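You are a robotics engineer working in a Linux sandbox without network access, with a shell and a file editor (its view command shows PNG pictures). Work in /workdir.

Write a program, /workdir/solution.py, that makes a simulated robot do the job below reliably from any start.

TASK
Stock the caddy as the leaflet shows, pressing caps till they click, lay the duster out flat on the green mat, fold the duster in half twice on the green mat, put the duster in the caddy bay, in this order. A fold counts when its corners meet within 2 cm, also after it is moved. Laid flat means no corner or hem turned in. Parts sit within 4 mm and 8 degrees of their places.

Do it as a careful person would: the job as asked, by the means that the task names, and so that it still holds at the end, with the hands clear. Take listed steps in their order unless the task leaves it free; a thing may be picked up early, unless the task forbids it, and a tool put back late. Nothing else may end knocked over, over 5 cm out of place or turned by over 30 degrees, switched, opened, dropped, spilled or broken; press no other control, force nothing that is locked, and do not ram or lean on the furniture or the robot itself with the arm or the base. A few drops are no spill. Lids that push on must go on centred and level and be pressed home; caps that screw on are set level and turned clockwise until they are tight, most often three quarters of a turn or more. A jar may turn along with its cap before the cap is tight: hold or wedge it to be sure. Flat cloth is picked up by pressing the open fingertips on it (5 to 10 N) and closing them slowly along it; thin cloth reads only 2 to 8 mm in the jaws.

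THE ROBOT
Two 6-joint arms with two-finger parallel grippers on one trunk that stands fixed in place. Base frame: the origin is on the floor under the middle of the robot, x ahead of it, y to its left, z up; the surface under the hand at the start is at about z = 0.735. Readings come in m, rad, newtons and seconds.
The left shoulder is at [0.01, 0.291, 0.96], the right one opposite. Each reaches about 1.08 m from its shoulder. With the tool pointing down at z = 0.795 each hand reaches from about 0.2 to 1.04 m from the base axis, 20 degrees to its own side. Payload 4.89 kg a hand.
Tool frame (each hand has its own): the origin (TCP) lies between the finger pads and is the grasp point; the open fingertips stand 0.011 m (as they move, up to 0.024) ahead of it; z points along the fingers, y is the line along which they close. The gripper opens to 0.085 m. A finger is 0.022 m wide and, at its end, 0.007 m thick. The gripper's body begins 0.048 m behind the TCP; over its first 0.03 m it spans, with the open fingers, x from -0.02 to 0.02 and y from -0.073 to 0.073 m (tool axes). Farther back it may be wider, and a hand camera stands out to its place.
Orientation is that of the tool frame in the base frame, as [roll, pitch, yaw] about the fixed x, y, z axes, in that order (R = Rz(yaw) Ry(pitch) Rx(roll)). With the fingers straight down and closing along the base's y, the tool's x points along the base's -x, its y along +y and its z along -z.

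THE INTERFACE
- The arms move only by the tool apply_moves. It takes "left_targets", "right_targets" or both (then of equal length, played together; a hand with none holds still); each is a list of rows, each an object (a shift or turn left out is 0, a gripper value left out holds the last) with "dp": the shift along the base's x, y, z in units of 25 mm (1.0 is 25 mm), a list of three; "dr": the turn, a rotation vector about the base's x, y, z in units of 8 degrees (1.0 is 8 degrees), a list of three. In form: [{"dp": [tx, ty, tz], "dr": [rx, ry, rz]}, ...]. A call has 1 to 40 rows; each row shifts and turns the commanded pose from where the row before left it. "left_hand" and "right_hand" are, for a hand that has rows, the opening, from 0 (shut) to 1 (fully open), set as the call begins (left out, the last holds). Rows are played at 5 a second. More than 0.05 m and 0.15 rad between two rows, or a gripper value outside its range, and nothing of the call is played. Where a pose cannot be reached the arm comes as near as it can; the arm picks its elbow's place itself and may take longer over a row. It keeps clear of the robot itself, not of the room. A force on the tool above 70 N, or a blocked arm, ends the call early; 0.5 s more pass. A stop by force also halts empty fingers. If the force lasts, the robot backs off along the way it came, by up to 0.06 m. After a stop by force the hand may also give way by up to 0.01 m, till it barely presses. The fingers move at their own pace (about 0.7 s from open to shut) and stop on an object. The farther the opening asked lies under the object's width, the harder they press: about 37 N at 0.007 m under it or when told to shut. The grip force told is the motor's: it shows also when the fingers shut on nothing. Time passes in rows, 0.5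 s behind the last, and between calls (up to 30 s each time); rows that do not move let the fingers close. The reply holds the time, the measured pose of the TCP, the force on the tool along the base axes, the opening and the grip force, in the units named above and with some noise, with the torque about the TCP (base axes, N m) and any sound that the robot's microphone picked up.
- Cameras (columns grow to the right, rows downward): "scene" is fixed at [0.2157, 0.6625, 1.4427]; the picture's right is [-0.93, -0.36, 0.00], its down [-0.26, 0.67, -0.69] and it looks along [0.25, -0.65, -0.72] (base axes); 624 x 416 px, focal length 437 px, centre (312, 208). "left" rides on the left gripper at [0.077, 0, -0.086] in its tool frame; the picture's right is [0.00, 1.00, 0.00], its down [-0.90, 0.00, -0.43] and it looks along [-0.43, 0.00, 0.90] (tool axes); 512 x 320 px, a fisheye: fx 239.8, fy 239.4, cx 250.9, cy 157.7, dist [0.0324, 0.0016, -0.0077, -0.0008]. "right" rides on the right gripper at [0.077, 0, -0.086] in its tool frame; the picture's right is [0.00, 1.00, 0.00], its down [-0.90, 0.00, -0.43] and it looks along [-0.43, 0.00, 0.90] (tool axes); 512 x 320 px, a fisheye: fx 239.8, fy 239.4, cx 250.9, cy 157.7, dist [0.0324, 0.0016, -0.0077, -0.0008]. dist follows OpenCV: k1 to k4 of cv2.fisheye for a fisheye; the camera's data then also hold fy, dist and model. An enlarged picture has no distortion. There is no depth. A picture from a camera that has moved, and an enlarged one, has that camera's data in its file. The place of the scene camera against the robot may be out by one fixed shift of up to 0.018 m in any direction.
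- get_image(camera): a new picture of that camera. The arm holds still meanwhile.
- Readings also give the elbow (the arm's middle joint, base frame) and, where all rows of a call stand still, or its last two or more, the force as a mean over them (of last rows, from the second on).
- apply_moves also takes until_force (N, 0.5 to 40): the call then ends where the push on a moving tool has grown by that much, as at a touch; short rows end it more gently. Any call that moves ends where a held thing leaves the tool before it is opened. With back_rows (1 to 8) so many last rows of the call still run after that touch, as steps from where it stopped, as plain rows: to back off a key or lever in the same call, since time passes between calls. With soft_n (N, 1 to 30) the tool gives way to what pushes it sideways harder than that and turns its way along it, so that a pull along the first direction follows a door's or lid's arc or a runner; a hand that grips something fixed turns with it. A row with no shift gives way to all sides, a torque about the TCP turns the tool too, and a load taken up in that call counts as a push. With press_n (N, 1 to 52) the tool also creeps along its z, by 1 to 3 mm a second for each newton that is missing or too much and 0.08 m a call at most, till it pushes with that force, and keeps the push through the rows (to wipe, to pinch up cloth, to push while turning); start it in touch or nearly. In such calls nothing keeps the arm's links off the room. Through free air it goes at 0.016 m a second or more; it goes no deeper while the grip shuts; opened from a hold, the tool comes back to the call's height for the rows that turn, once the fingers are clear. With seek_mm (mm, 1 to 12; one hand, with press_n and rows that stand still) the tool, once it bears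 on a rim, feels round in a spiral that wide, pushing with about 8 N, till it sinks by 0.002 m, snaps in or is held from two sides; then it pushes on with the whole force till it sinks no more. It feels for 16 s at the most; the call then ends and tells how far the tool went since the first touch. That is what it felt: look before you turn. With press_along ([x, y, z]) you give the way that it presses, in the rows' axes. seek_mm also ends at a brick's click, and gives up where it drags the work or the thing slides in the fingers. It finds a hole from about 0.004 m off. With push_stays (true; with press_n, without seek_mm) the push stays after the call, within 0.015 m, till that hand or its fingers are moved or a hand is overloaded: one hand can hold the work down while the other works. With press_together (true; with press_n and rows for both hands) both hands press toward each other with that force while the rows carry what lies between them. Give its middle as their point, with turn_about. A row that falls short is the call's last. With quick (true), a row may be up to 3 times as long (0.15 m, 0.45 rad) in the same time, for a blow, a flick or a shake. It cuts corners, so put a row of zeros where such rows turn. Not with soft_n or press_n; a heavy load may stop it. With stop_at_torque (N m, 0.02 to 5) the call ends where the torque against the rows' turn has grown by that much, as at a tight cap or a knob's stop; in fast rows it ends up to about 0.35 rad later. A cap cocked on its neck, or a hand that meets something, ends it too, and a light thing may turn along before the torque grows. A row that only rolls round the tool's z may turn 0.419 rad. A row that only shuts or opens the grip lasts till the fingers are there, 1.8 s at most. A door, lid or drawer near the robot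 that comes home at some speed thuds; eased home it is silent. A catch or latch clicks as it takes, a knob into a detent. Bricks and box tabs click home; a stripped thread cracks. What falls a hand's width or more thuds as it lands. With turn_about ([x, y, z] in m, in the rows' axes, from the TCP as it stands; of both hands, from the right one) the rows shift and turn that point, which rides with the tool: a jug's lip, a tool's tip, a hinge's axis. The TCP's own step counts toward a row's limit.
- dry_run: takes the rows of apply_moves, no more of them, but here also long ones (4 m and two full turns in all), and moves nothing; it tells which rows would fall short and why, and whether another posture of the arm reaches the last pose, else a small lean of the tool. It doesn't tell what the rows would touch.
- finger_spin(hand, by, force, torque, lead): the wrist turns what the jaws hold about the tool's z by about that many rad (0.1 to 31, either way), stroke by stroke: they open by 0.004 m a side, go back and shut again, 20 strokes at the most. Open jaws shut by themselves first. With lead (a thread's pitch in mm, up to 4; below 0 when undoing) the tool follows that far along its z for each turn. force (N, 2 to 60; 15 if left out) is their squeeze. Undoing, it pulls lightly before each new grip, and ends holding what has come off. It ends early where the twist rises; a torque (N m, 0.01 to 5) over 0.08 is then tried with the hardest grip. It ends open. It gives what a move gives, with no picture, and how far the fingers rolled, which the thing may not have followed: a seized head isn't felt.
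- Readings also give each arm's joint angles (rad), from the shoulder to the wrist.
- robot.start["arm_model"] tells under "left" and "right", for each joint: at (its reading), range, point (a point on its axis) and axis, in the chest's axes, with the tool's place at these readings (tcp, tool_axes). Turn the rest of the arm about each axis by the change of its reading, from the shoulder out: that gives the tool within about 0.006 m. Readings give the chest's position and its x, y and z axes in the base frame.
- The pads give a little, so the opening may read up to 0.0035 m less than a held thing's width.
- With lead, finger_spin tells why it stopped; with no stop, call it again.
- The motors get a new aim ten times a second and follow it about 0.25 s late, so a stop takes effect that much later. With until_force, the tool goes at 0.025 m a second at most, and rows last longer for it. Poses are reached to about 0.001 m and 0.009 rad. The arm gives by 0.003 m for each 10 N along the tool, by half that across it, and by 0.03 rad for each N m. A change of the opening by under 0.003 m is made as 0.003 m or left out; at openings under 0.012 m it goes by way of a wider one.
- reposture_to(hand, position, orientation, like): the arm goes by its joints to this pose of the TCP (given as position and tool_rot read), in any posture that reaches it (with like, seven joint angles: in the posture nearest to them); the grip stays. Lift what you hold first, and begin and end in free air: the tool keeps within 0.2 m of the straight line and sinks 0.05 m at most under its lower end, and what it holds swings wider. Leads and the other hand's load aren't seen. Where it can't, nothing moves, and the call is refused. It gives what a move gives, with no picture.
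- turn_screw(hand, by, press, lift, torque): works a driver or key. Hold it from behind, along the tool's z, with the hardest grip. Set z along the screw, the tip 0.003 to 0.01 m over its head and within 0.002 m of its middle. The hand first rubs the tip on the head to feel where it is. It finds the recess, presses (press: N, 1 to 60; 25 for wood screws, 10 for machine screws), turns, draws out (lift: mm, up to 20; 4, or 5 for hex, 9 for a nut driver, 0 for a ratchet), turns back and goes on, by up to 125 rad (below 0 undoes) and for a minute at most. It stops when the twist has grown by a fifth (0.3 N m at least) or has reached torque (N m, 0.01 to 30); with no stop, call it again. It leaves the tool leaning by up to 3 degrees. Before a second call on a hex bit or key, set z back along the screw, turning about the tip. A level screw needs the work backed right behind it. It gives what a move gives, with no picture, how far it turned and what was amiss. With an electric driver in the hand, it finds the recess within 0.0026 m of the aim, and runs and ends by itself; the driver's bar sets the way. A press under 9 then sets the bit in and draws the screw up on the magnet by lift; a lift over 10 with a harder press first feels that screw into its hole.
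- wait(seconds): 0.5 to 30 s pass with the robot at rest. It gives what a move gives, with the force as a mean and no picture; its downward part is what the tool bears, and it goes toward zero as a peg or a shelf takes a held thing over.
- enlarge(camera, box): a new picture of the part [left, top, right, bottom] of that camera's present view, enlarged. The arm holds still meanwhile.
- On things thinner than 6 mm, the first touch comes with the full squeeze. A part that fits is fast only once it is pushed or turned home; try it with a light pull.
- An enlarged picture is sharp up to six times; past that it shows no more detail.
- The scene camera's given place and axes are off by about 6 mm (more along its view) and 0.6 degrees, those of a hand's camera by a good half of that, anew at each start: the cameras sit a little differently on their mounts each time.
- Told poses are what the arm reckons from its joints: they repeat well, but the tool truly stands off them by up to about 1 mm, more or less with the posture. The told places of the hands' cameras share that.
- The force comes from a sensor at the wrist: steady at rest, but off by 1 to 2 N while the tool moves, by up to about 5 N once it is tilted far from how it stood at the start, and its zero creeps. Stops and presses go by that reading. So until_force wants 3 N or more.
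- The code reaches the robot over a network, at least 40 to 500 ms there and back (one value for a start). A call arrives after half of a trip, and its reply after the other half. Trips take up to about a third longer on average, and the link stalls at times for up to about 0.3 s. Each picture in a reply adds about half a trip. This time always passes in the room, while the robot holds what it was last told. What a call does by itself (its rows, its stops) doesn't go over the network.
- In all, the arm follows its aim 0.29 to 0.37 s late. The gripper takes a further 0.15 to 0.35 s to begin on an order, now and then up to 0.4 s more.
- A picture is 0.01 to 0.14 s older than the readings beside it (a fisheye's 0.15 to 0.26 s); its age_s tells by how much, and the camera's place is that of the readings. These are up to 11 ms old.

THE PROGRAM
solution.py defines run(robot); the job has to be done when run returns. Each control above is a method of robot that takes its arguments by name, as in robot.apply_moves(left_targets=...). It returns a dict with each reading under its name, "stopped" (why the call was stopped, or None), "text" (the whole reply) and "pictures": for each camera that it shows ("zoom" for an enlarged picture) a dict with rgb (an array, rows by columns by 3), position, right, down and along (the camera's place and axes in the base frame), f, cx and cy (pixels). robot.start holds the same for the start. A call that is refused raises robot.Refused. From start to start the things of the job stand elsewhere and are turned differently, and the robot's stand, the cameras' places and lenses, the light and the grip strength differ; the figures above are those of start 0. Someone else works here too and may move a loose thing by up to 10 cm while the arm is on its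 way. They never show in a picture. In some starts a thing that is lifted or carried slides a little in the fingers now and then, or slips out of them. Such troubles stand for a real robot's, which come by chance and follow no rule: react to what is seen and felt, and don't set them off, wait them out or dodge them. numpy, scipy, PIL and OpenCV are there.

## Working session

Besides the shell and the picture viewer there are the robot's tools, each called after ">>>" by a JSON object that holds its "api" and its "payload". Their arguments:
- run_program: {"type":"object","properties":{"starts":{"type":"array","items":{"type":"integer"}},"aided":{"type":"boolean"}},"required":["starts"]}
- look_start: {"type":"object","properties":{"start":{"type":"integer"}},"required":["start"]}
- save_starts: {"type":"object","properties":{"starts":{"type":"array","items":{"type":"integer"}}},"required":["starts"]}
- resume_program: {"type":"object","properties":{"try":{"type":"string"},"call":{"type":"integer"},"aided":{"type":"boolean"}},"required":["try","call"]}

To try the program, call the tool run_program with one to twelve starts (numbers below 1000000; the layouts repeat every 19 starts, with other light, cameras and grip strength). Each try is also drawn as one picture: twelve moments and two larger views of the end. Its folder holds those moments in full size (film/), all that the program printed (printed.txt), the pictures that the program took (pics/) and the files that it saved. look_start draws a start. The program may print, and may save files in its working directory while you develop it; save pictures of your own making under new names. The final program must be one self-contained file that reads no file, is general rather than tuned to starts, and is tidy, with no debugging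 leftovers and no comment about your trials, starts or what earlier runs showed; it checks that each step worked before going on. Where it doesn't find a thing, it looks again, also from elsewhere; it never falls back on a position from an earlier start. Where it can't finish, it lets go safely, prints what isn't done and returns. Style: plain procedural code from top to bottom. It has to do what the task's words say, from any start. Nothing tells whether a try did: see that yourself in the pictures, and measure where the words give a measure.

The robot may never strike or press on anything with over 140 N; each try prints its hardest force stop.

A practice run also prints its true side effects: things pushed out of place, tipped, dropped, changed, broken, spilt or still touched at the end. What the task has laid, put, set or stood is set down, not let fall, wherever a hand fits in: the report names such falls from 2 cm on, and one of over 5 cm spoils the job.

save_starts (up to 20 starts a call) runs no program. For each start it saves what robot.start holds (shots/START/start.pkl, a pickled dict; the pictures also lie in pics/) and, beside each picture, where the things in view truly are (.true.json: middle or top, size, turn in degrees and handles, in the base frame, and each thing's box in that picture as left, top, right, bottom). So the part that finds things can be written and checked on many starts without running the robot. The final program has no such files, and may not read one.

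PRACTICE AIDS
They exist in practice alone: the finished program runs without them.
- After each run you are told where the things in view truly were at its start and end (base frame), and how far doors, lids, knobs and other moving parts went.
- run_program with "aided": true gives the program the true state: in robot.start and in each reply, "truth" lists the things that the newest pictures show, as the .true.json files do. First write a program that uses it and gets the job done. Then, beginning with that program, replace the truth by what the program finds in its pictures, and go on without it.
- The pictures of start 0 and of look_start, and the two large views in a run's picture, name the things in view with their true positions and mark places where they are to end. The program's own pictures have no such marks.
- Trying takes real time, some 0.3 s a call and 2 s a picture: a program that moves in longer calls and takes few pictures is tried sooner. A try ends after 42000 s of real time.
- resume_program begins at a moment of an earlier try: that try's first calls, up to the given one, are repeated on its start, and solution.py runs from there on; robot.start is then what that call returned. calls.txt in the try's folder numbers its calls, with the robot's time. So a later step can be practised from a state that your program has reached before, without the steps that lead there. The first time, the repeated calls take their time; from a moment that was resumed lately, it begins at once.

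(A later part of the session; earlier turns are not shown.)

>>> {"api": "run_program", "payload": {"starts": [81,83,85,86,88,92,93,94,82,76,79,90], "aided": true}}

```text
start 81: the program ran to its end; ended at 1139 s after 665 calls; force stops 0; side effects: none; picture: runs/081_start81/film.png
truly, at the start (base frame, m): cleaning caddy middle [0.469, -0.051, 0.749], turned 176.0 degrees; cleaner bottle middle [0.514, -0.304, 0.779], turned -54.0 degrees; swab tube middle [0.421, -0.316, 0.77], turned -65.0 degrees; dusting brush middle [0.62, -0.139, 0.775], turned -63.0 degrees; air blower middle [0.795, -0.251, 0.787], turned 152.0 degrees; bottle cap middle [0.701, -0.277, 0.747], turned -35.0 degrees; tube cap middle [0.576, -0.314, 0.745], turned 58.0 degrees; brush cap middle [0.74, -0.372, 0.749], turned 121.0 degrees; duster middle [0.774, -0.115, 0.755], its own corners [[0.708, -0.15, 0.736], [0.695, -0.076, 0.756], [0.865, -0.099, 0.736], [0.831, -0.179, 0.743]], 23% lying open; green mat top [0.609, 0.227, 0.737], turned -94.0 degrees; caddy bay top [0.471, -0.027, 0.742], turned 176.0 degrees; short antenna middle [0.683, -0.461, 0.784], turned 86.0 degrees; radio housing middle [0.608, -0.525, 0.795], turned -94.0 degrees; antenna holder middle [0.683, -0.461, 0.747], turned -94.0 degrees; channel knob middle [0.512, -0.468, 0.745], turned 86.0 degrees; volume knob middle [0.476, -0.545, 0.743], turned 86.0 degrees
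truly, at the end (base frame, m): cleaning caddy middle [0.47, -0.051, 0.749], turned 176.0 degrees; cleaner bottle middle [0.537, -0.157, 0.785], turned -32.0 degrees; swab tube middle [0.489, -0.154, 0.776], turned -123.0 degrees; dusting brush middle [0.446, -0.151, 0.781], turned -70.0 degrees; air blower middle [0.395, -0.147, 0.793], turned 100.0 degrees; bottle cap middle [0.537, -0.157, 0.826], turned -13.0 degrees; tube cap middle [0.489, -0.155, 0.807], turned 56.0 degrees; brush cap middle [0.446, -0.151, 0.807], turned -115.0 degrees; duster middle [0.457, -0.035, 0.747], its own corners [[0.538, 0.027, 0.746], [0.521, 0.029, 0.753], [0.527, 0.032, 0.744], [0.523, 0.031, 0.761]], 27% lying open; green mat top [0.609, 0.227, 0.737], turned -94.0 degrees; caddy bay top [0.471, -0.027, 0.742], turned 176.0 degrees; radio housing middle [0.608, -0.525, 0.795], turned -94.0 degrees; channel knob middle [0.512, -0.468, 0.745], turned 86.0 degrees; red tape gun middle [0.602, 0.542, 0.764], turned 6.0 degrees; volume knob middle [0.476, -0.545, 0.743], turned 86.0 degrees; short antenna middle [0.683, -0.461, 0.784], turned 86.0 degrees
truly, parts that move: spares carton right bottom flap turns from 90 (shut) to 0 (open) degrees: -0 at the start, -0 to -0 on the way, -0 at the end; spares carton back bottom flap turns from 90 (shut) to 0 (open) degrees: 0 at the start, 0 to 0 on the way, 0 at the end; spares carton right wall turns from 90 (shut) to 0 (open) degrees: 2 at the start, 2 to 2 on the way, 2 at the end; spares carton back wall turns from 90 (shut) to 0 (open) degrees: 178 at the start, 178 to 178 on the way, 178 at the end; spares carton right top flap turns from 90 (shut) to 0 (open) degrees: -0 at the start, -0 to -0 on the way, -0 at the end; spares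 carton back top flap turns from 90 (shut) to 0 (open) degrees: 0 at the start, 0 to 0 on the way, 0 at the end

start 83: the program ran to its end; ended at 1361 s after 811 calls; force stops 0; side effects: duster is still touched; picture: runs/081_start83/film.png
truly, at the start (base frame, m): cleaning caddy middle [0.384, -0.002, 0.749], turned -139.0 degrees; cleaner bottle middle [0.674, -0.213, 0.779], turned -175.0 degrees; swab tube middle [0.334, -0.25, 0.77], turned 103.0 degrees; dusting brush middle [0.44, -0.383, 0.775], turned 88.0 degrees; air blower middle [0.49, -0.305, 0.787], turned -16.0 degrees; bottle cap middle [0.261, -0.252, 0.747], turned 122.0 degrees; tube cap middle [0.351, -0.376, 0.745], turned 124.0 degrees; brush cap middle [0.694, -0.37, 0.749], turned 123.0 degrees; duster middle [0.668, -0.136, 0.751], its own corners [[0.597, -0.162, 0.736], [0.562, -0.099, 0.748], [0.751, -0.135, 0.736], [0.731, -0.206, 0.736]], 27% lying open; green mat top [0.455, 0.22, 0.737], turned -91.0 degrees; caddy bay top [0.368, 0.016, 0.742], turned -139.0 degrees; short antenna middle [0.564, -0.463, 0.784], turned 89.0 degrees; radio housing middle [0.493, -0.531, 0.795], turned -91.0 degrees; leaflet middle [0.787, 0.184, 0.868], turned -90.0 degrees; antenna holder middle [0.564, -0.463, 0.747], turned -91.0 degrees; channel knob middle [0.394, -0.479, 0.745], turned 89.0 degrees
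truly, at the end (base frame, m): cleaning caddy middle [0.38, -0.187, 0.748], turned -140.0 degrees; cleaner bottle middle [0.513, -0.224, 0.789], turned 133.0 degrees; swab tube middle [0.464, -0.246, 0.776], turned 141.0 degrees; dusting brush middle [0.431, -0.276, 0.781], turned 146.0 degrees; air blower middle [0.393, -0.308, 0.793], turned 28.0 degrees; bottle cap middle [0.526, -0.233, 0.827], turned 155.0 degrees; tube cap middle [0.464, -0.246, 0.807], turned -174.0 degrees; brush cap middle [0.431, -0.276, 0.807], turned 165.0 degrees; duster middle [0.472, 0.54, 0.868], its own corners [[0.463, 0.505, 0.804], [0.462, 0.58, 1.079], [0.369, 0.552, 0.8], [0.572, 0.442, 0.736]], 20% lying open; green mat top [0.455, 0.22, 0.737], turned -91.0 degrees; caddy bay top [0.364, -0.168, 0.741], turned -140.0 degrees; radio housing middle [0.493, -0.531, 0.795], turned -91.0 degrees; short antenna middle [0.564, -0.463, 0.784], turned 89.0 degrees; red tape gun middle [0.432, 0.535, 0.764], turned 9.0 degrees; channel knob middle [0.394, -0.479, 0.745], turned 89.0 degrees; antenna holder middle [0.564, -0.463, 0.747], turned -91.0 degrees
truly, parts that move: spares carton right wall turns from 90 (shut) to 0 (open) degrees: 2 at the start, 2 to 2 on the way, 2 at the end; spares carton right top flap turns from 90 (shut) to 0 (open) degrees: -0 at the start, -0 to -0 on the way, -0 at the end; spares carton back wall turns from 90 (shut) to 0 (open) degrees: 178 at the start, 178 to 178 on the way, 178 at the end; spares carton back top flap turns from 90 (shut) to 0 (open) degrees: 0 at the start, 0 to 0 on the way, 0 at the end; spares carton right bottom flap turns from 90 (shut) to 0 (open) degrees: -0 at the start, -0 to -0 on the way, -0 at the end
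trying again: an arm ran into something
trying again: an arm ran into something
trying again: an arm ran into something
trying again: an arm ran into something

start 85: the program ran to its end; ended at 1161 s after 737 calls; force stops 0; side effects: none; picture: runs/081_start85/film.png
truly, at the start (base frame, m): cleaning caddy middle [0.499, 0.014, 0.749], turned 22.0 degrees; cleaner bottle middle [0.436, -0.324, 0.779], turned 172.0 degrees; swab tube middle [0.665, -0.183, 0.77], turned -115.0 degrees; dusting brush middle [0.682, -0.348, 0.775], turned 102.0 degrees; air blower middle [0.781, -0.234, 0.787], turned -26.0 degrees; bottle cap middle [0.403, -0.267, 0.747], turned -64.0 degrees; tube cap middle [0.487, -0.407, 0.745], turned -170.0 degrees; brush cap middle [0.392, -0.182, 0.749], turned 173.0 degrees; duster middle [0.791, -0.118, 0.756], its own corners [[0.739, -0.153, 0.736], [0.708, -0.086, 0.736], [0.819, -0.141, 0.784], [0.84, -0.211, 0.736]], 20% lying open; green mat top [0.544, 0.23, 0.737], turned -86.0 degrees; caddy bay top [0.509, -0.009, 0.742], turned 22.0 degrees; short antenna middle [0.719, -0.438, 0.784], turned 94.0 degrees; radio housing middle [0.655, -0.513, 0.795], turned -86.0 degrees; antenna holder middle [0.719, -0.438, 0.747], turned -86.0 degrees; channel knob middle [0.551, -0.471, 0.745], turned 94.0 degrees; leaflet middle [0.884, 0.216, 0.868], turned -86.0 degrees
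truly, at the end (base frame, m): cleaning caddy middle [0.496, -0.091, 0.748], turned 81.0 degrees; cleaner bottle middle [0.385, -0.147, 0.785], turned 166.0 degrees; swab tube middle [0.392, -0.1, 0.776], turned -44.0 degrees; dusting brush middle [0.399, -0.056, 0.781], turned -159.0 degrees; air blower middle [0.407, -0.007, 0.793], turned -7.0 degrees; bottle cap middle [0.385, -0.147, 0.826], turned -112.0 degrees; tube cap middle [0.392, -0.1, 0.807], turned -74.0 degrees; brush cap middle [0.399, -0.056, 0.807], turned 128.0 degrees; duster middle [0.495, -0.099, 0.746], its own corners [[0.578, -0.046, 0.747], [0.564, -0.034, 0.744], [0.569, -0.033, 0.742], [0.569, -0.04, 0.752]], 26% lying open; green mat top [0.544, 0.23, 0.737], turned -86.0 degrees; caddy bay top [0.52, -0.095, 0.741], turned 81.0 degrees; red tape gun middle [0.489, 0.541, 0.764], turned 14.0 degrees; channel knob middle [0.551, -0.471, 0.745], turned 94.0 degrees; radio housing middle [0.655, -0.513, 0.795], turned -86.0 degrees; volume knob middle [0.528, -0.553, 0.743], turned 94.0 degrees; spares carton right wall middle [0.459, 0.755, 0.74], turned to 2.0 degrees (shut 90.0, open 0.0)
truly, parts that move: spares carton right wall turns from 90 (shut) to 0 (open) degrees: 2 at the start, 2 to 2 on the way, 2 at the end; spares carton right bottom flap turns from 90 (shut) to 0 (open) degrees: -0 at the start, -0 to -0 on the way, -0 at the end; spares carton back wall turns from 90 (shut) to 0 (open) degrees: 178 at the start, 178 to 178 on the way, 178 at the end; spares carton right top flap turns from 90 (shut) to 0 (open) degrees: -0 at the start, -0 to -0 on the way, -0 at the end; spares carton back top flap turns from 90 (shut) to 0 (open) degrees: 0 at the start, 0 to 0 on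 the way, 0 at the end; spares carton back bottom flap turns from 90 (shut) to 0 (open) degrees: 0 at the start, 0 to 0 on the way, 0 at the end

start 86: the program ran to its end; ended at 1164 s after 720 calls; force stops 0; side effects: none; picture: runs/081_start86/film.png
truly, at the start (base frame, m): cleaning caddy middle [0.559, -0.126, 0.749], turned -173.0 degrees; cleaner bottle middle [0.831, -0.364, 0.779], turned -97.0 degrees; swab tube middle [0.428, -0.458, 0.77], turned 99.0 degrees; dusting brush middle [0.749, -0.344, 0.775], turned 35.0 degrees; air blower middle [0.669, -0.457, 0.787], turned 7.0 degrees; bottle cap middle [0.688, -0.343, 0.747], turned 108.0 degrees; tube cap middle [0.62, -0.521, 0.745], turned -6.0 degrees; brush cap middle [0.437, -0.565, 0.749], turned 157.0 degrees; duster middle [0.78, -0.197, 0.755], its own corners [[0.716, -0.236, 0.736], [0.698, -0.163, 0.756], [0.869, -0.175, 0.736], [0.841, -0.257, 0.743]], 23% lying open; green mat top [0.593, 0.134, 0.737], turned -91.0 degrees; caddy bay top [0.556, -0.102, 0.742], turned -173.0 degrees; radio housing middle [0.64, -0.617, 0.795], turned -91.0 degrees; channel knob middle [0.541, -0.566, 0.745], turned 89.0 degrees; short antenna middle [0.711, -0.548, 0.784], turned 89.0 degrees; volume knob middle [0.51, -0.646, 0.743], turned 89.0 degrees; leaflet middle [0.931, 0.09, 0.868], turned -91.0 degrees
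truly, at the end (base frame, m): cleaning caddy middle [0.558, -0.124, 0.749], turned -173.0 degrees; cleaner bottle middle [0.643, -0.215, 0.785], turned -117.0 degrees; swab tube middle [0.596, -0.222, 0.776], turned 169.0 degrees; dusting brush middle [0.553, -0.227, 0.781], turned 45.0 degrees; air blower middle [0.503, -0.233, 0.793], turned 30.0 degrees; bottle cap middle [0.643, -0.216, 0.826], turned 119.0 degrees; tube cap middle [0.596, -0.222, 0.807], turned 83.0 degrees; brush cap middle [0.553, -0.227, 0.807], turned -51.0 degrees; duster middle [0.539, -0.112, 0.748], its own corners [[0.6, -0.041, 0.759], [0.589, -0.033, 0.756], [0.607, -0.029, 0.744], [0.594, -0.038, 0.752]], 26% lying open; green mat top [0.593, 0.134, 0.737], turned -91.0 degrees; caddy bay top [0.555, -0.1, 0.742], turned -173.0 degrees; spares carton right bottom flap middle [0.463, 0.665, 0.74], turned to -0.0 degrees (shut 90.0, open 0.0); spares carton back bottom flap middle [0.46, 0.7, 0.747], turned to 0.0 degrees (shut 90.0, open 0.0); red tape gun middle [0.565, 0.448, 0.764], turned 9.0 degrees; spares carton right wall middle [0.553, 0.664, 0.74], turned to 2.0 degrees (shut 90.0, open 0.0); spares carton back wall middle [0.554, 0.699, 0.747], turned to 178.0 degrees (shut 90.0, open 0.0)
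truly, parts that move: spares carton right bottom flap turns from 90 (shut) to 0 (open) degrees: -0 at the start, -0 to -0 on the way, -0 at the end; spares carton back bottom flap turns from 90 (shut) to 0 (open) degrees: 0 at the start, 0 to 0 on the way, 0 at the end; spares carton right wall turns from 90 (shut) to 0 (open) degrees: 2 at the start, 2 to 2 on the way, 2 at the end; spares carton back wall turns from 90 (shut) to 0 (open) degrees: 178 at the start, 178 to 178 on the way, 178 at the end; spares carton right top flap turns from 90 (shut) to 0 (open) degrees: -0 at the start, -0 to -0 on the way, -0 at the end; spares carton back top flap turns from 90 (shut) to 0 (open) degrees: 0 at the start, 0 to 0 on the way, 0 at the end

start 88: the program ran to its end; ended at 1311 s after 829 calls; force stops 0; side effects: none; picture: runs/081_start88/film.png
truly, at the start (base frame, m): cleaning caddy middle [0.51, -0.046, 0.749], turned -133.0 degrees; cleaner bottle middle [0.51, -0.388, 0.779], turned -142.0 degrees; swab tube middle [0.442, -0.386, 0.77], turned 68.0 degrees; dusting brush middle [0.419, -0.248, 0.775], turned -148.0 degrees; air blower middle [0.821, -0.299, 0.787], turned -164.0 degrees; bottle cap middle [0.57, -0.285, 0.747], turned 70.0 degrees; tube cap middle [0.73, -0.301, 0.745], turned -172.0 degrees; brush cap middle [0.637, -0.399, 0.749], turned -9.0 degrees; duster middle [0.789, -0.116, 0.756], its own corners [[0.737, -0.14, 0.736], [0.707, -0.078, 0.739], [0.842, -0.135, 0.736], [0.822, -0.209, 0.736]], 20% lying open; green mat top [0.587, 0.231, 0.737], turned -91.0 degrees; caddy bay top [0.492, -0.029, 0.742], turned -133.0 degrees; short antenna middle [0.7, -0.451, 0.784], turned 89.0 degrees; radio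 housing middle [0.629, -0.52, 0.795], turned -91.0 degrees; antenna holder middle [0.7, -0.451, 0.747], turned -91.0 degrees; channel knob middle [0.53, -0.468, 0.745], turned 89.0 degrees; volume knob middle [0.499, -0.547, 0.743], turned 89.0 degrees
truly, at the end (base frame, m): cleaning caddy middle [0.51, -0.046, 0.749], turned -133.0 degrees; cleaner bottle middle [0.635, -0.061, 0.785], turned -59.0 degrees; swab tube middle [0.602, -0.096, 0.776], turned 165.0 degrees; dusting brush middle [0.572, -0.128, 0.781], turned -105.0 degrees; air blower middle [0.538, -0.164, 0.793], turned -116.0 degrees; bottle cap middle [0.636, -0.061, 0.826], turned 88.0 degrees; tube cap middle [0.602, -0.096, 0.807], turned -120.0 degrees; brush cap middle [0.573, -0.128, 0.807], turned 30.0 degrees; duster middle [0.584, 0.226, 0.743], its own corners [[0.657, 0.355, 0.738], [0.66, 0.092, 0.743], [0.424, 0.118, 0.738], [0.478, 0.296, 0.773]], 65% lying open; green mat top [0.587, 0.231, 0.737], turned -91.0 degrees; caddy bay top [0.493, -0.029, 0.742], turned -133.0 degrees; radio housing middle [0.629, -0.52, 0.795], turned -91.0 degrees; red tape gun middle [0.562, 0.546, 0.764], turned 9.0 degrees; channel knob middle [0.53, -0.468, 0.745], turned 89.0 degrees; volume knob middle [0.499, -0.547, 0.743], turned 89.0 degrees; short antenna middle [0.7, -0.451, 0.784], turned 89.0 degrees
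truly, parts that move: spares carton right bottom flap turns from 90 (shut) to 0 (open) degrees: -0 at the start, -0 to -0 on the way, -0 at the end; spares carton right wall turns from 90 (shut) to 0 (open) degrees: 2 at the start, 2 to 2 on the way, 2 at the end; spares carton back bottom flap turns from 90 (shut) to 0 (open) degrees: 0 at the start, 0 to 0 on the way, 0 at the end; spares carton back wall turns from 90 (shut) to 0 (open) degrees: 178 at the start, 178 to 178 on the way, 178 at the end; spares carton right top flap turns from 90 (shut) to 0 (open) degrees: -0 at the start, -0 to -0 on the way, -0 at the end; spares carton back top flap turns from 90 (shut) to 0 (open) degrees: 0 at the start, 0 to 0 on the way, 0 at the end

start 92: the program ran to its end; ended at 1449 s after 807 calls; force stops 0; side effects: none; picture: runs/081_start92/film.png
truly, at the start (base frame, m): cleaning caddy middle [0.445, -0.045, 0.749], turned -131.0 degrees; cleaner bottle middle [0.32, -0.412, 0.779], turned -7.0 degrees; swab tube middle [0.314, -0.276, 0.77], turned 110.0 degrees; dusting brush middle [0.401, -0.341, 0.775], turned -1.0 degrees; air blower middle [0.781, -0.395, 0.787], turned 36.0 degrees; bottle cap middle [0.494, -0.422, 0.747], turned -166.0 degrees; tube cap middle [0.39, -0.429, 0.745], turned 147.0 degrees; brush cap middle [0.514, -0.288, 0.749], turned -146.0 degrees; duster middle [0.692, -0.174, 0.754], its own corners [[0.586, -0.208, 0.748], [0.606, -0.134, 0.751], [0.77, -0.174, 0.736], [0.746, -0.242, 0.738]], 23% lying open; green mat top [0.533, 0.199, 0.737], turned -95.0 degrees; caddy bay top [0.427, -0.029, 0.742], turned -131.0 degrees; short antenna middle [0.596, -0.49, 0.784], turned 85.0 degrees;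 radio housing middle [0.52, -0.553, 0.795], turned -95.0 degrees; antenna holder middle [0.596, -0.49, 0.747], turned -95.0 degrees; channel knob middle [0.425, -0.494, 0.745], turned 85.0 degrees; volume knob middle [0.388, -0.571, 0.743], turned 85.0 degrees
truly, at the end (base frame, m): cleaning caddy middle [0.446, -0.044, 0.749], turned -131.0 degrees; cleaner bottle middle [0.571, -0.053, 0.785], turned 65.0 degrees; swab tube middle [0.54, -0.089, 0.776], turned 133.0 degrees; dusting brush middle [0.511, -0.123, 0.781], turned 58.0 degrees; air blower middle [0.479, -0.16, 0.793], turned 94.0 degrees; bottle cap middle [0.571, -0.054, 0.826], turned -48.0 degrees; tube cap middle [0.54, -0.089, 0.807], turned -117.0 degrees; brush cap middle [0.512, -0.123, 0.807], turned -38.0 degrees; duster middle [0.427, -0.052, 0.748], its own corners [[0.41, 0.05, 0.75], [0.416, 0.027, 0.749], [0.418, 0.04, 0.75], [0.408, 0.046, 0.748]], 27% lying open; green mat top [0.533, 0.199, 0.737], turned -95.0 degrees; caddy bay top [0.427, -0.028, 0.742], turned -131.0 degrees; radio housing middle [0.52, -0.553, 0.795], turned -95.0 degrees; short antenna middle [0.596, -0.49, 0.784], turned 85.0 degrees; red tape gun middle [0.53, 0.514, 0.764], turned 5.0 degrees; channel knob middle [0.425, -0.494, 0.745], turned 85.0 degrees; antenna holder middle [0.596, -0.49, 0.747], turned -95.0 degrees
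truly, parts that move: spares carton right bottom flap turns from 90 (shut) to 0 (open) degrees: -0 at the start, -0 to -0 on the way, -0 at the end; spares carton right wall turns from 90 (shut) to 0 (open) degrees: 2 at the start, 2 to 2 on the way, 2 at the end; spares carton back bottom flap turns from 90 (shut) to 0 (open) degrees: 0 at the start, 0 to 0 on the way, 0 at the end; spares carton back wall turns from 90 (shut) to 0 (open) degrees: 178 at the start, 178 to 178 on the way, 178 at the end; spares carton right top flap turns from 90 (shut) to 0 (open) degrees: -0 at the start, -0 to -0 on the way, -0 at the end; spares carton back top flap turns from 90 (shut) to 0 (open) degrees: 0 at the start, 0 to 0 on the way, 0 at the end

start 93: the program ran to its end; ended at 1077 s after 686 calls; force stops 0; side effects: none; picture: runs/081_start93/film.png
truly, at the start (base frame, m): cleaning caddy middle [0.398, -0.019, 0.749], turned 88.0 degrees; cleaner bottle middle [0.714, -0.282, 0.779], turned 83.0 degrees; swab tube middle [0.416, -0.414, 0.77], turned -129.0 degrees; dusting brush middle [0.537, -0.311, 0.775], turned 71.0 degrees; air blower middle [0.318, -0.212, 0.787], turned 82.0 degrees; bottle cap middle [0.458, -0.338, 0.747], turned -114.0 degrees; tube cap middle [0.395, -0.359, 0.745], turned -69.0 degrees; brush cap middle [0.439, -0.263, 0.749], turned 38.0 degrees; duster middle [0.694, -0.183, 0.752], its own corners [[0.636, -0.195, 0.736], [0.607, -0.138, 0.744], [0.748, -0.204, 0.736], [0.76, -0.261, 0.738]], 23% lying open; green mat top [0.486, 0.192, 0.737], turned -90.0 degrees; caddy bay top [0.423, -0.019, 0.742], turned 88.0 degrees; leaflet middle [0.814, 0.166, 0.868], turned -90.0 degrees; short antenna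 middle [0.611, -0.489, 0.784], turned 90.0 degrees; antenna holder middle [0.611, -0.489, 0.747], turned -90.0 degrees; radio housing middle [0.541, -0.559, 0.795], turned -90.0 degrees; channel knob middle [0.441, -0.508, 0.745], turned 90.0 degrees
truly, at the end (base frame, m): cleaning caddy middle [0.408, -0.088, 0.749], turned 100.0 degrees; cleaner bottle middle [0.322, -0.179, 0.785], turned 113.0 degrees; swab tube middle [0.314, -0.132, 0.776], turned -113.0 degrees; dusting brush middle [0.306, -0.089, 0.782], turned 177.0 degrees; air blower middle [0.297, -0.04, 0.794], turned 167.0 degrees; bottle cap middle [0.322, -0.18, 0.826], turned 107.0 degrees; tube cap middle [0.314, -0.133, 0.808], turned 20.0 degrees; brush cap middle [0.306, -0.089, 0.808], turned 97.0 degrees; duster middle [0.409, -0.094, 0.746], its own corners [[0.469, -0.015, 0.751], [0.455, -0.014, 0.759], [0.452, -0.007, 0.744], [0.451, -0.009, 0.75]], 27% lying open; green mat top [0.486, 0.192, 0.737], turned -90.0 degrees; caddy bay top [0.432, -0.084, 0.742], turned 100.0 degrees; radio housing middle [0.541, -0.559, 0.795], turned -90.0 degrees; red tape gun middle [0.455, 0.506, 0.764], turned 10.0 degrees; short antenna middle [0.611, -0.489, 0.784], turned 90.0 degrees; channel knob middle [0.441, -0.508, 0.745], turned 90.0 degrees; spares carton right wall middle [0.442, 0.721, 0.74], turned to 2.0 degrees (shut 90.0, open 0.0)
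truly, parts that move: spares carton right wall turns from 90 (shut) to 0 (open) degrees: 2 at the start, 2 to 2 on the way, 2 at the end; spares carton right top flap turns from 90 (shut) to 0 (open) degrees: -0 at the start, -0 to -0 on the way, -0 at the end; spares carton back wall turns from 90 (shut) to 0 (open) degrees: 178 at the start, 178 to 178 on the way, 178 at the end; spares carton back top flap turns from 90 (shut) to 0 (open) degrees: 0 at the start, 0 to 0 on the way, 0 at the end; spares carton right bottom flap turns from 90 (shut) to 0 (open) degrees: -0 at the start, -0 to -0 on the way, -0 at the end

start 94: the program ran to its end; ended at 954 s after 605 calls; force stops 0; side effects: none; picture: runs/081_start94/film.png
truly, at the start (base frame, m): cleaning caddy middle [0.57, -0.133, 0.748], turned -93.0 degrees; cleaner bottle middle [0.715, -0.275, 0.779], turned 90.0 degrees; swab tube middle [0.502, -0.428, 0.77], turned -87.0 degrees; dusting brush middle [0.557, -0.375, 0.775], turned 169.0 degrees; air blower middle [0.439, -0.301, 0.787], turned 75.0 degrees; bottle cap middle [0.619, -0.276, 0.747], turned -73.0 degrees; tube cap middle [0.701, -0.411, 0.745], turned -121.0 degrees; brush cap middle [0.628, -0.396, 0.749], turned 127.0 degrees; duster middle [0.822, -0.19, 0.757], its own corners [[0.784, -0.228, 0.736], [0.737, -0.176, 0.743], [0.84, -0.208, 0.796], [0.877, -0.29, 0.736]], 20% lying open; green mat top [0.653, 0.189, 0.737], turned -93.0 degrees; caddy bay top [0.545, -0.132, 0.741], turned -93.0 degrees; channel knob middle [0.575, -0.508, 0.745], turned 87.0 degrees; radio housing middle [0.672, -0.563, 0.795], turned -93.0 degrees; short antenna middle [0.745, -0.496, 0.784], turned 87.0 degrees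; volume knob middle [0.541, -0.587, 0.743], turned 87.0 degrees; antenna holder middle [0.745, -0.496, 0.747], turned -93.0 degrees
truly, at the end (base frame, m): cleaning caddy middle [0.569, -0.134, 0.748], turned -93.0 degrees; cleaner bottle middle [0.674, -0.067, 0.785], turned 83.0 degrees; swab tube middle [0.672, -0.114, 0.776], turned 7.0 degrees; dusting brush middle [0.669, -0.159, 0.781], turned -95.0 degrees; air blower middle [0.666, -0.209, 0.793], turned 139.0 degrees; bottle cap middle [0.674, -0.067, 0.826], turned -69.0 degrees; tube cap middle [0.672, -0.114, 0.807], turned 22.0 degrees; brush cap middle [0.669, -0.159, 0.807], turned 164.0 degrees; duster middle [0.556, -0.15, 0.745], its own corners [[0.483, -0.084, 0.742], [0.482, -0.083, 0.744], [0.491, -0.073, 0.746], [0.481, -0.088, 0.752]], 27% lying open; green mat top [0.653, 0.189, 0.737], turned -93.0 degrees; caddy bay top [0.545, -0.133, 0.741], turned -93.0 degrees; channel knob middle [0.575, -0.508, 0.745], turned 87.0 degrees; radio housing middle [0.672, -0.563, 0.795], turned -93.0 degrees; spares carton right bottom flap middle [0.543, 0.725, 0.74], turned to -0.0 degrees (shut 90.0, open 0.0); red tape gun middle [0.637, 0.504, 0.764], turned 7.0 degrees; volume knob middle [0.541, -0.587, 0.743], turned 87.0 degrees
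truly, parts that move: spares carton right bottom flap turns from 90 (shut) to 0 (open) degrees: -0 at the start, -0 to -0 on the way, -0 at the end; spares carton back bottom flap turns from 90 (shut) to 0 (open) degrees: 0 at the start, 0 to 0 on the way, 0 at the end; spares carton right wall turns from 90 (shut) to 0 (open) degrees: 2 at the start, 2 to 2 on the way, 2 at the end; spares carton back wall turns from 90 (shut) to 0 (open) degrees: 178 at the start, 178 to 178 on the way, 178 at the end; spares carton right top flap turns from 90 (shut) to 0 (open) degrees: -0 at the start, -0 to -0 on the way, -0 at the end

start 82: the program ran to its end; ended at 1099 s after 703 calls; force stops 0; side effects: none; picture: runs/081_start82/film.png
truly, at the start (base frame, m): cleaning caddy middle [0.45, 0.02, 0.749], turned 1.0 degrees; cleaner bottle middle [0.683, -0.187, 0.779], turned 134.0 degrees; swab tube middle [0.416, -0.159, 0.77], turned -113.0 degrees; dusting brush middle [0.42, -0.247, 0.775], turned 179.0 degrees; air blower middle [0.491, -0.188, 0.787], turned -41.0 degrees; bottle cap middle [0.605, -0.207, 0.747], turned 1.0 degrees; tube cap middle [0.619, -0.076, 0.745], turned 112.0 degrees; brush cap middle [0.729, -0.095, 0.749], turned 32.0 degrees; duster middle [0.709, 0.032, 0.755], its own corners [[0.651, -0.014, 0.736], [0.624, 0.056, 0.756], [0.795, 0.064, 0.736], [0.777, -0.02, 0.743]], 23% lying open; green mat top [0.484, 0.338, 0.737], turned -84.0 degrees; caddy bay top [0.45, -0.005, 0.742], turned 1.0 degrees; short antenna middle [0.683, -0.324, 0.784], turned 96.0 degrees; antenna holder middle [0.683, -0.324, 0.747], turned -84.0 degrees; radio housing middle [0.621, -0.401, 0.795], turned -84.0 degrees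; channel knob middle [0.516, -0.363, 0.745], turned 96.0 degrees; leaflet middle [0.825, 0.335, 0.868], turned -84.0 degrees
truly, at the end (base frame, m): cleaning caddy middle [0.452, 0.011, 0.748], turned 5.0 degrees; cleaner bottle middle [0.371, 0.106, 0.785], turned 82.0 degrees; swab tube middle [0.418, 0.109, 0.776], turned 142.0 degrees; dusting brush middle [0.461, 0.113, 0.781], turned 178.0 degrees; air blower middle [0.511, 0.117, 0.793], turned -49.0 degrees; bottle cap middle [0.371, 0.106, 0.826], turned 39.0 degrees; tube cap middle [0.418, 0.109, 0.807], turned 74.0 degrees; brush cap middle [0.461, 0.113, 0.807], turned -44.0 degrees; duster middle [0.444, 0.01, 0.746], its own corners [[0.518, -0.059, 0.751], [0.519, -0.036, 0.745], [0.528, -0.043, 0.745], [0.518, -0.043, 0.764]], 26% lying open; green mat top [0.484, 0.338, 0.737], turned -84.0 degrees; caddy bay top [0.454, -0.013, 0.741], turned 5.0 degrees; radio housing middle [0.621, -0.401, 0.795], turned -84.0 degrees; red tape gun middle [0.419, 0.647, 0.764], turned 16.0 degrees; volume knob middle [0.495, -0.445, 0.743], turned 96.0 degrees; channel knob middle [0.516, -0.363, 0.745], turned 96.0 degrees; short antenna middle [0.683, -0.324, 0.784], turned 96.0 degrees
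truly, parts that move: spares carton right top flap turns from 90 (shut) to 0 (open) degrees: -0 at the start, -0 to -0 on the way, -0 at the end; spares carton right wall turns from 90 (shut) to 0 (open) degrees: 2 at the start, 2 to 2 on the way, 2 at the end; spares carton back top flap turns from 90 (shut) to 0 (open) degrees: 0 at the start, 0 to 0 on the way, 0 at the end; spares carton right bottom flap turns from 90 (shut) to 0 (open) degrees: -0 at the start, -0 to -0 on the way, -0 at the end

start 76: the program ran to its end; ended at 1334 s after 763 calls; force stops 0; side effects: none; picture: runs/081_start76/film.png
truly, at the start (base frame, m): cleaning caddy middle [0.417, -0.155, 0.748], turned -88.0 degrees; cleaner bottle middle [0.706, -0.31, 0.779], turned -120.0 degrees; swab tube middle [0.391, -0.35, 0.77], turned -94.0 degrees; dusting brush middle [0.513, -0.306, 0.775], turned -5.0 degrees; air blower middle [0.398, -0.481, 0.787], turned 50.0 degrees; bottle cap middle [0.591, -0.359, 0.747], turned 0.0 degrees; tube cap middle [0.521, -0.357, 0.745], turned -156.0 degrees; brush cap middle [0.323, -0.324, 0.749], turned 140.0 degrees; duster middle [0.694, -0.178, 0.755], its own corners [[0.612, -0.231, 0.739], [0.607, -0.146, 0.741], [0.744, -0.201, 0.755], [0.746, -0.27, 0.736]], 21% lying open; green mat top [0.458, 0.171, 0.737], turned -86.0 degrees; caddy bay top [0.393, -0.156, 0.741], turned -88.0 degrees; radio housing middle [0.563, -0.574, 0.795], turned -86.0 degrees; short antenna middle [0.628, -0.499, 0.784], turned 94.0 degrees; channel knob middle [0.46, -0.53, 0.745], turned 94.0 degrees; antenna holder middle [0.628, -0.499, 0.747], turned -86.0 degrees; volume knob middle [0.435, -0.612, 0.743], turned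 94.0 degrees
truly, at the end (base frame, m): cleaning caddy middle [0.417, -0.156, 0.748], turned -88.0 degrees; cleaner bottle middle [0.516, -0.078, 0.785], turned -83.0 degrees; swab tube middle [0.517, -0.126, 0.776], turned -14.0 degrees; dusting brush middle [0.519, -0.17, 0.781], turned 158.0 degrees; air blower middle [0.52, -0.22, 0.793], turned 173.0 degrees; bottle cap middle [0.516, -0.078, 0.826], turned 54.0 degrees; tube cap middle [0.517, -0.126, 0.807], turned -158.0 degrees; brush cap middle [0.519, -0.17, 0.807], turned 66.0 degrees; duster middle [0.485, 0.14, 0.739], its own corners [[0.352, -0.015, 0.744], [0.614, 0.027, 0.754], [0.622, 0.3, 0.738], [0.328, 0.271, 0.747]], 99% lying open; green mat top [0.458, 0.171, 0.737], turned -86.0 degrees; caddy bay top [0.393, -0.157, 0.741], turned -88.0 degrees; red tape gun middle [0.407, 0.482, 0.764], turned 14.0 degrees; radio housing middle [0.563, -0.574, 0.795], turned -86.0 degrees; short antenna middle [0.628, -0.499, 0.784], turned 94.0 degrees; channel knob middle [0.46, -0.53, 0.745], turned 94.0 degrees; spares carton right top flap middle [0.468, 0.703, 0.74], turned to -0.0 degrees (shut 90.0, open 0.0)
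truly, parts that move: spares carton right top flap turns from 90 (shut) to 0 (open) degrees: -0 at the start, -0 to -0 on the way, -0 at the end; spares carton right wall turns from 90 (shut) to 0 (open) degrees: 2 at the start, 2 to 2 on the way, 2 at the end; spares carton back top flap turns from 90 (shut) to 0 (open) degrees: 0 at the start, 0 to 0 on the way, 0 at the end; spares carton back wall turns from 90 (shut) to 0 (open) degrees: 178 at the start, 178 to 178 on the way, 178 at the end; spares carton right bottom flap turns from 90 (shut) to 0 (open) degrees: -0 at the start, -0 to -0 on the way, -0 at the end

start 79: the program ran to its end; ended at 1127 s after 721 calls; force stops 0; side effects: none; picture: runs/081_start79/film.png
truly, at the start (base frame, m): cleaning caddy middle [0.483, -0.076, 0.749], turned -8.0 degrees; cleaner bottle middle [0.679, -0.266, 0.779], turned 90.0 degrees; swab tube middle [0.621, -0.363, 0.77], turned -79.0 degrees; dusting brush middle [0.394, -0.436, 0.775], turned -48.0 degrees; air blower middle [0.46, -0.406, 0.787], turned -134.0 degrees; bottle cap middle [0.475, -0.286, 0.747], turned 101.0 degrees; tube cap middle [0.686, -0.358, 0.745], turned 106.0 degrees; brush cap middle [0.829, -0.255, 0.749], turned -89.0 degrees; duster middle [0.73, -0.116, 0.755], its own corners [[0.672, -0.162, 0.736], [0.645, -0.092, 0.756], [0.816, -0.084, 0.736], [0.798, -0.168, 0.743]], 23% lying open; green mat top [0.505, 0.19, 0.737], turned -84.0 degrees; caddy bay top [0.48, -0.1, 0.742], turned -8.0 degrees; channel knob middle [0.536, -0.51, 0.745], turned 96.0 degrees; radio housing middle [0.641, -0.549, 0.795], turned -84.0 degrees; short antenna middle [0.703, -0.472, 0.784], turned 96.0 degrees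; volume knob middle [0.515, -0.593, 0.743], turned 96.0 degrees; leaflet middle [0.844, 0.206, 0.868], turned -83.0 degrees
truly, at the end (base frame, m): cleaning caddy middle [0.479, -0.154, 0.748], turned 63.0 degrees; cleaner bottle middle [0.356, -0.174, 0.785], turned -174.0 degrees; swab tube middle [0.378, -0.131, 0.776], turned -8.0 degrees; dusting brush middle [0.398, -0.092, 0.781], turned 29.0 degrees; air blower middle [0.421, -0.047, 0.794], turned -54.0 degrees; bottle cap middle [0.356, -0.174, 0.826], turned 117.0 degrees; tube cap middle [0.378, -0.131, 0.808], turned -161.0 degrees; brush cap middle [0.398, -0.092, 0.807], turned -38.0 degrees; duster middle [0.475, -0.164, 0.746], its own corners [[0.565, -0.126, 0.742], [0.558, -0.131, 0.764], [0.568, -0.134, 0.75], [0.563, -0.127, 0.755]], 26% lying open; green mat top [0.505, 0.19, 0.737], turned -84.0 degrees; caddy bay top [0.501, -0.165, 0.741], turned 63.0 degrees; red tape gun middle [0.441, 0.499, 0.764], turned 16.0 degrees; channel knob middle [0.536, -0.51, 0.745], turned 96.0 degrees; radio housing middle [0.641, -0.549, 0.795], turned -84.0 degrees; spares carton right wall middle [0.403, 0.712, 0.74], turned to 2.0 degrees (shut 90.0, open 0.0); spares carton right top flap middle [0.493, 0.722, 0.74], turned to -0.0 degrees (shut 90.0, open 0.0)
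truly, parts that move: spares carton right wall turns from 90 (shut) to 0 (open) degrees: 2 at the start, 2 to 2 on the way, 2 at the end; spares carton right top flap turns from 90 (shut) to 0 (open) degrees: -0 at the start, -0 to -0 on the way, -0 at the end; spares carton back wall turns from 90 (shut) to 0 (open) degrees: 178 at the start, 178 to 178 on the way, 178 at the end; spares carton back top flap turns from 90 (shut) to 0 (open) degrees: 0 at the start, 0 to 0 on the way, 0 at the end; spares carton right bottom flap turns from 90 (shut) to 0 (open) degrees: -0 at the start, -0 to -0 on the way, -0 at the end

start 90: the program ran to its end; ended at 1339 s after 742 calls; force stops 0; side effects: none; picture: runs/081_start90/film.png
truly, at the start (base frame, m): cleaning caddy middle [0.534, 0.063, 0.749], turned 19.0 degrees; cleaner bottle middle [0.713, -0.251, 0.779], turned -138.0 degrees; swab tube middle [0.533, -0.123, 0.77], turned -13.0 degrees; dusting brush middle [0.603, -0.288, 0.775], turned 60.0 degrees; air blower middle [0.459, -0.228, 0.787], turned -78.0 degrees; bottle cap middle [0.647, -0.16, 0.747], turned -66.0 degrees; tube cap middle [0.443, -0.14, 0.745], turned -32.0 degrees; brush cap middle [0.673, -0.327, 0.749], turned -81.0 degrees; duster middle [0.798, -0.026, 0.752], its own corners [[0.732, -0.074, 0.736], [0.708, 0.011, 0.744], [0.853, -0.033, 0.736], [0.829, -0.119, 0.736]], 24% lying open; green mat top [0.603, 0.316, 0.737], turned -88.0 degrees; caddy bay top [0.542, 0.04, 0.742], turned 19.0 degrees; channel knob middle [0.578, -0.385, 0.745], turned 92.0 degrees; short antenna middle [0.747, -0.361, 0.784], turned 92.0 degrees; radio housing middle [0.679, -0.433, 0.795], turned -88.0 degrees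; red tape gun middle [0.564, 0.629, 0.764], turned 12.0 degrees; antenna holder middle [0.747, -0.361, 0.747], turned -88.0 degrees
truly, at the end (base frame, m): cleaning caddy middle [0.535, 0.062, 0.75], turned 19.0 degrees; cleaner bottle middle [0.432, 0.132, 0.787], turned -26.0 degrees; swab tube middle [0.478, 0.148, 0.778], turned -92.0 degrees; dusting brush middle [0.52, 0.163, 0.784], turned 77.0 degrees; air blower middle [0.566, 0.179, 0.796], turned -68.0 degrees; bottle cap middle [0.432, 0.132, 0.828], turned -58.0 degrees; tube cap middle [0.477, 0.148, 0.81], turned -56.0 degrees; brush cap middle [0.519, 0.162, 0.81], turned 59.0 degrees; duster middle [0.626, 0.297, 0.743], its own corners [[0.68, 0.412, 0.74], [0.68, 0.175, 0.739], [0.491, 0.158, 0.738], [0.532, 0.449, 0.742]], 65% lying open; green mat top [0.603, 0.316, 0.737], turned -88.0 degrees; caddy bay top [0.543, 0.039, 0.742], turned 19.0 degrees; red tape gun middle [0.564, 0.629, 0.764], turned 12.0 degrees; volume knob middle [0.55, -0.466, 0.743], turned 92.0 degrees; radio housing middle [0.679, -0.433, 0.795], turned -88.0 degrees; channel knob middle [0.578, -0.385, 0.745], turned 92.0 degrees; short antenna middle [0.747, -0.361, 0.784], turned 92.0 degrees
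truly, parts that move: spares carton right bottom flap turns from 90 (shut) to 0 (open) degrees: -0 at the start, -0 to -0 on the way, -0 at the end; spares carton right top flap turns from 90 (shut) to 0 (open) degrees: -0 at the start, -0 to -0 on the way, -0 at the end; spares carton right wall turns from 90 (shut) to 0 (open) degrees: 2 at the start, 2 to 2 on the way, 2 at the end; spares carton back top flap turns from 90 (shut) to 0 (open) degrees: 0 at the start, 0 to 0 on the way, 0 at the end
```

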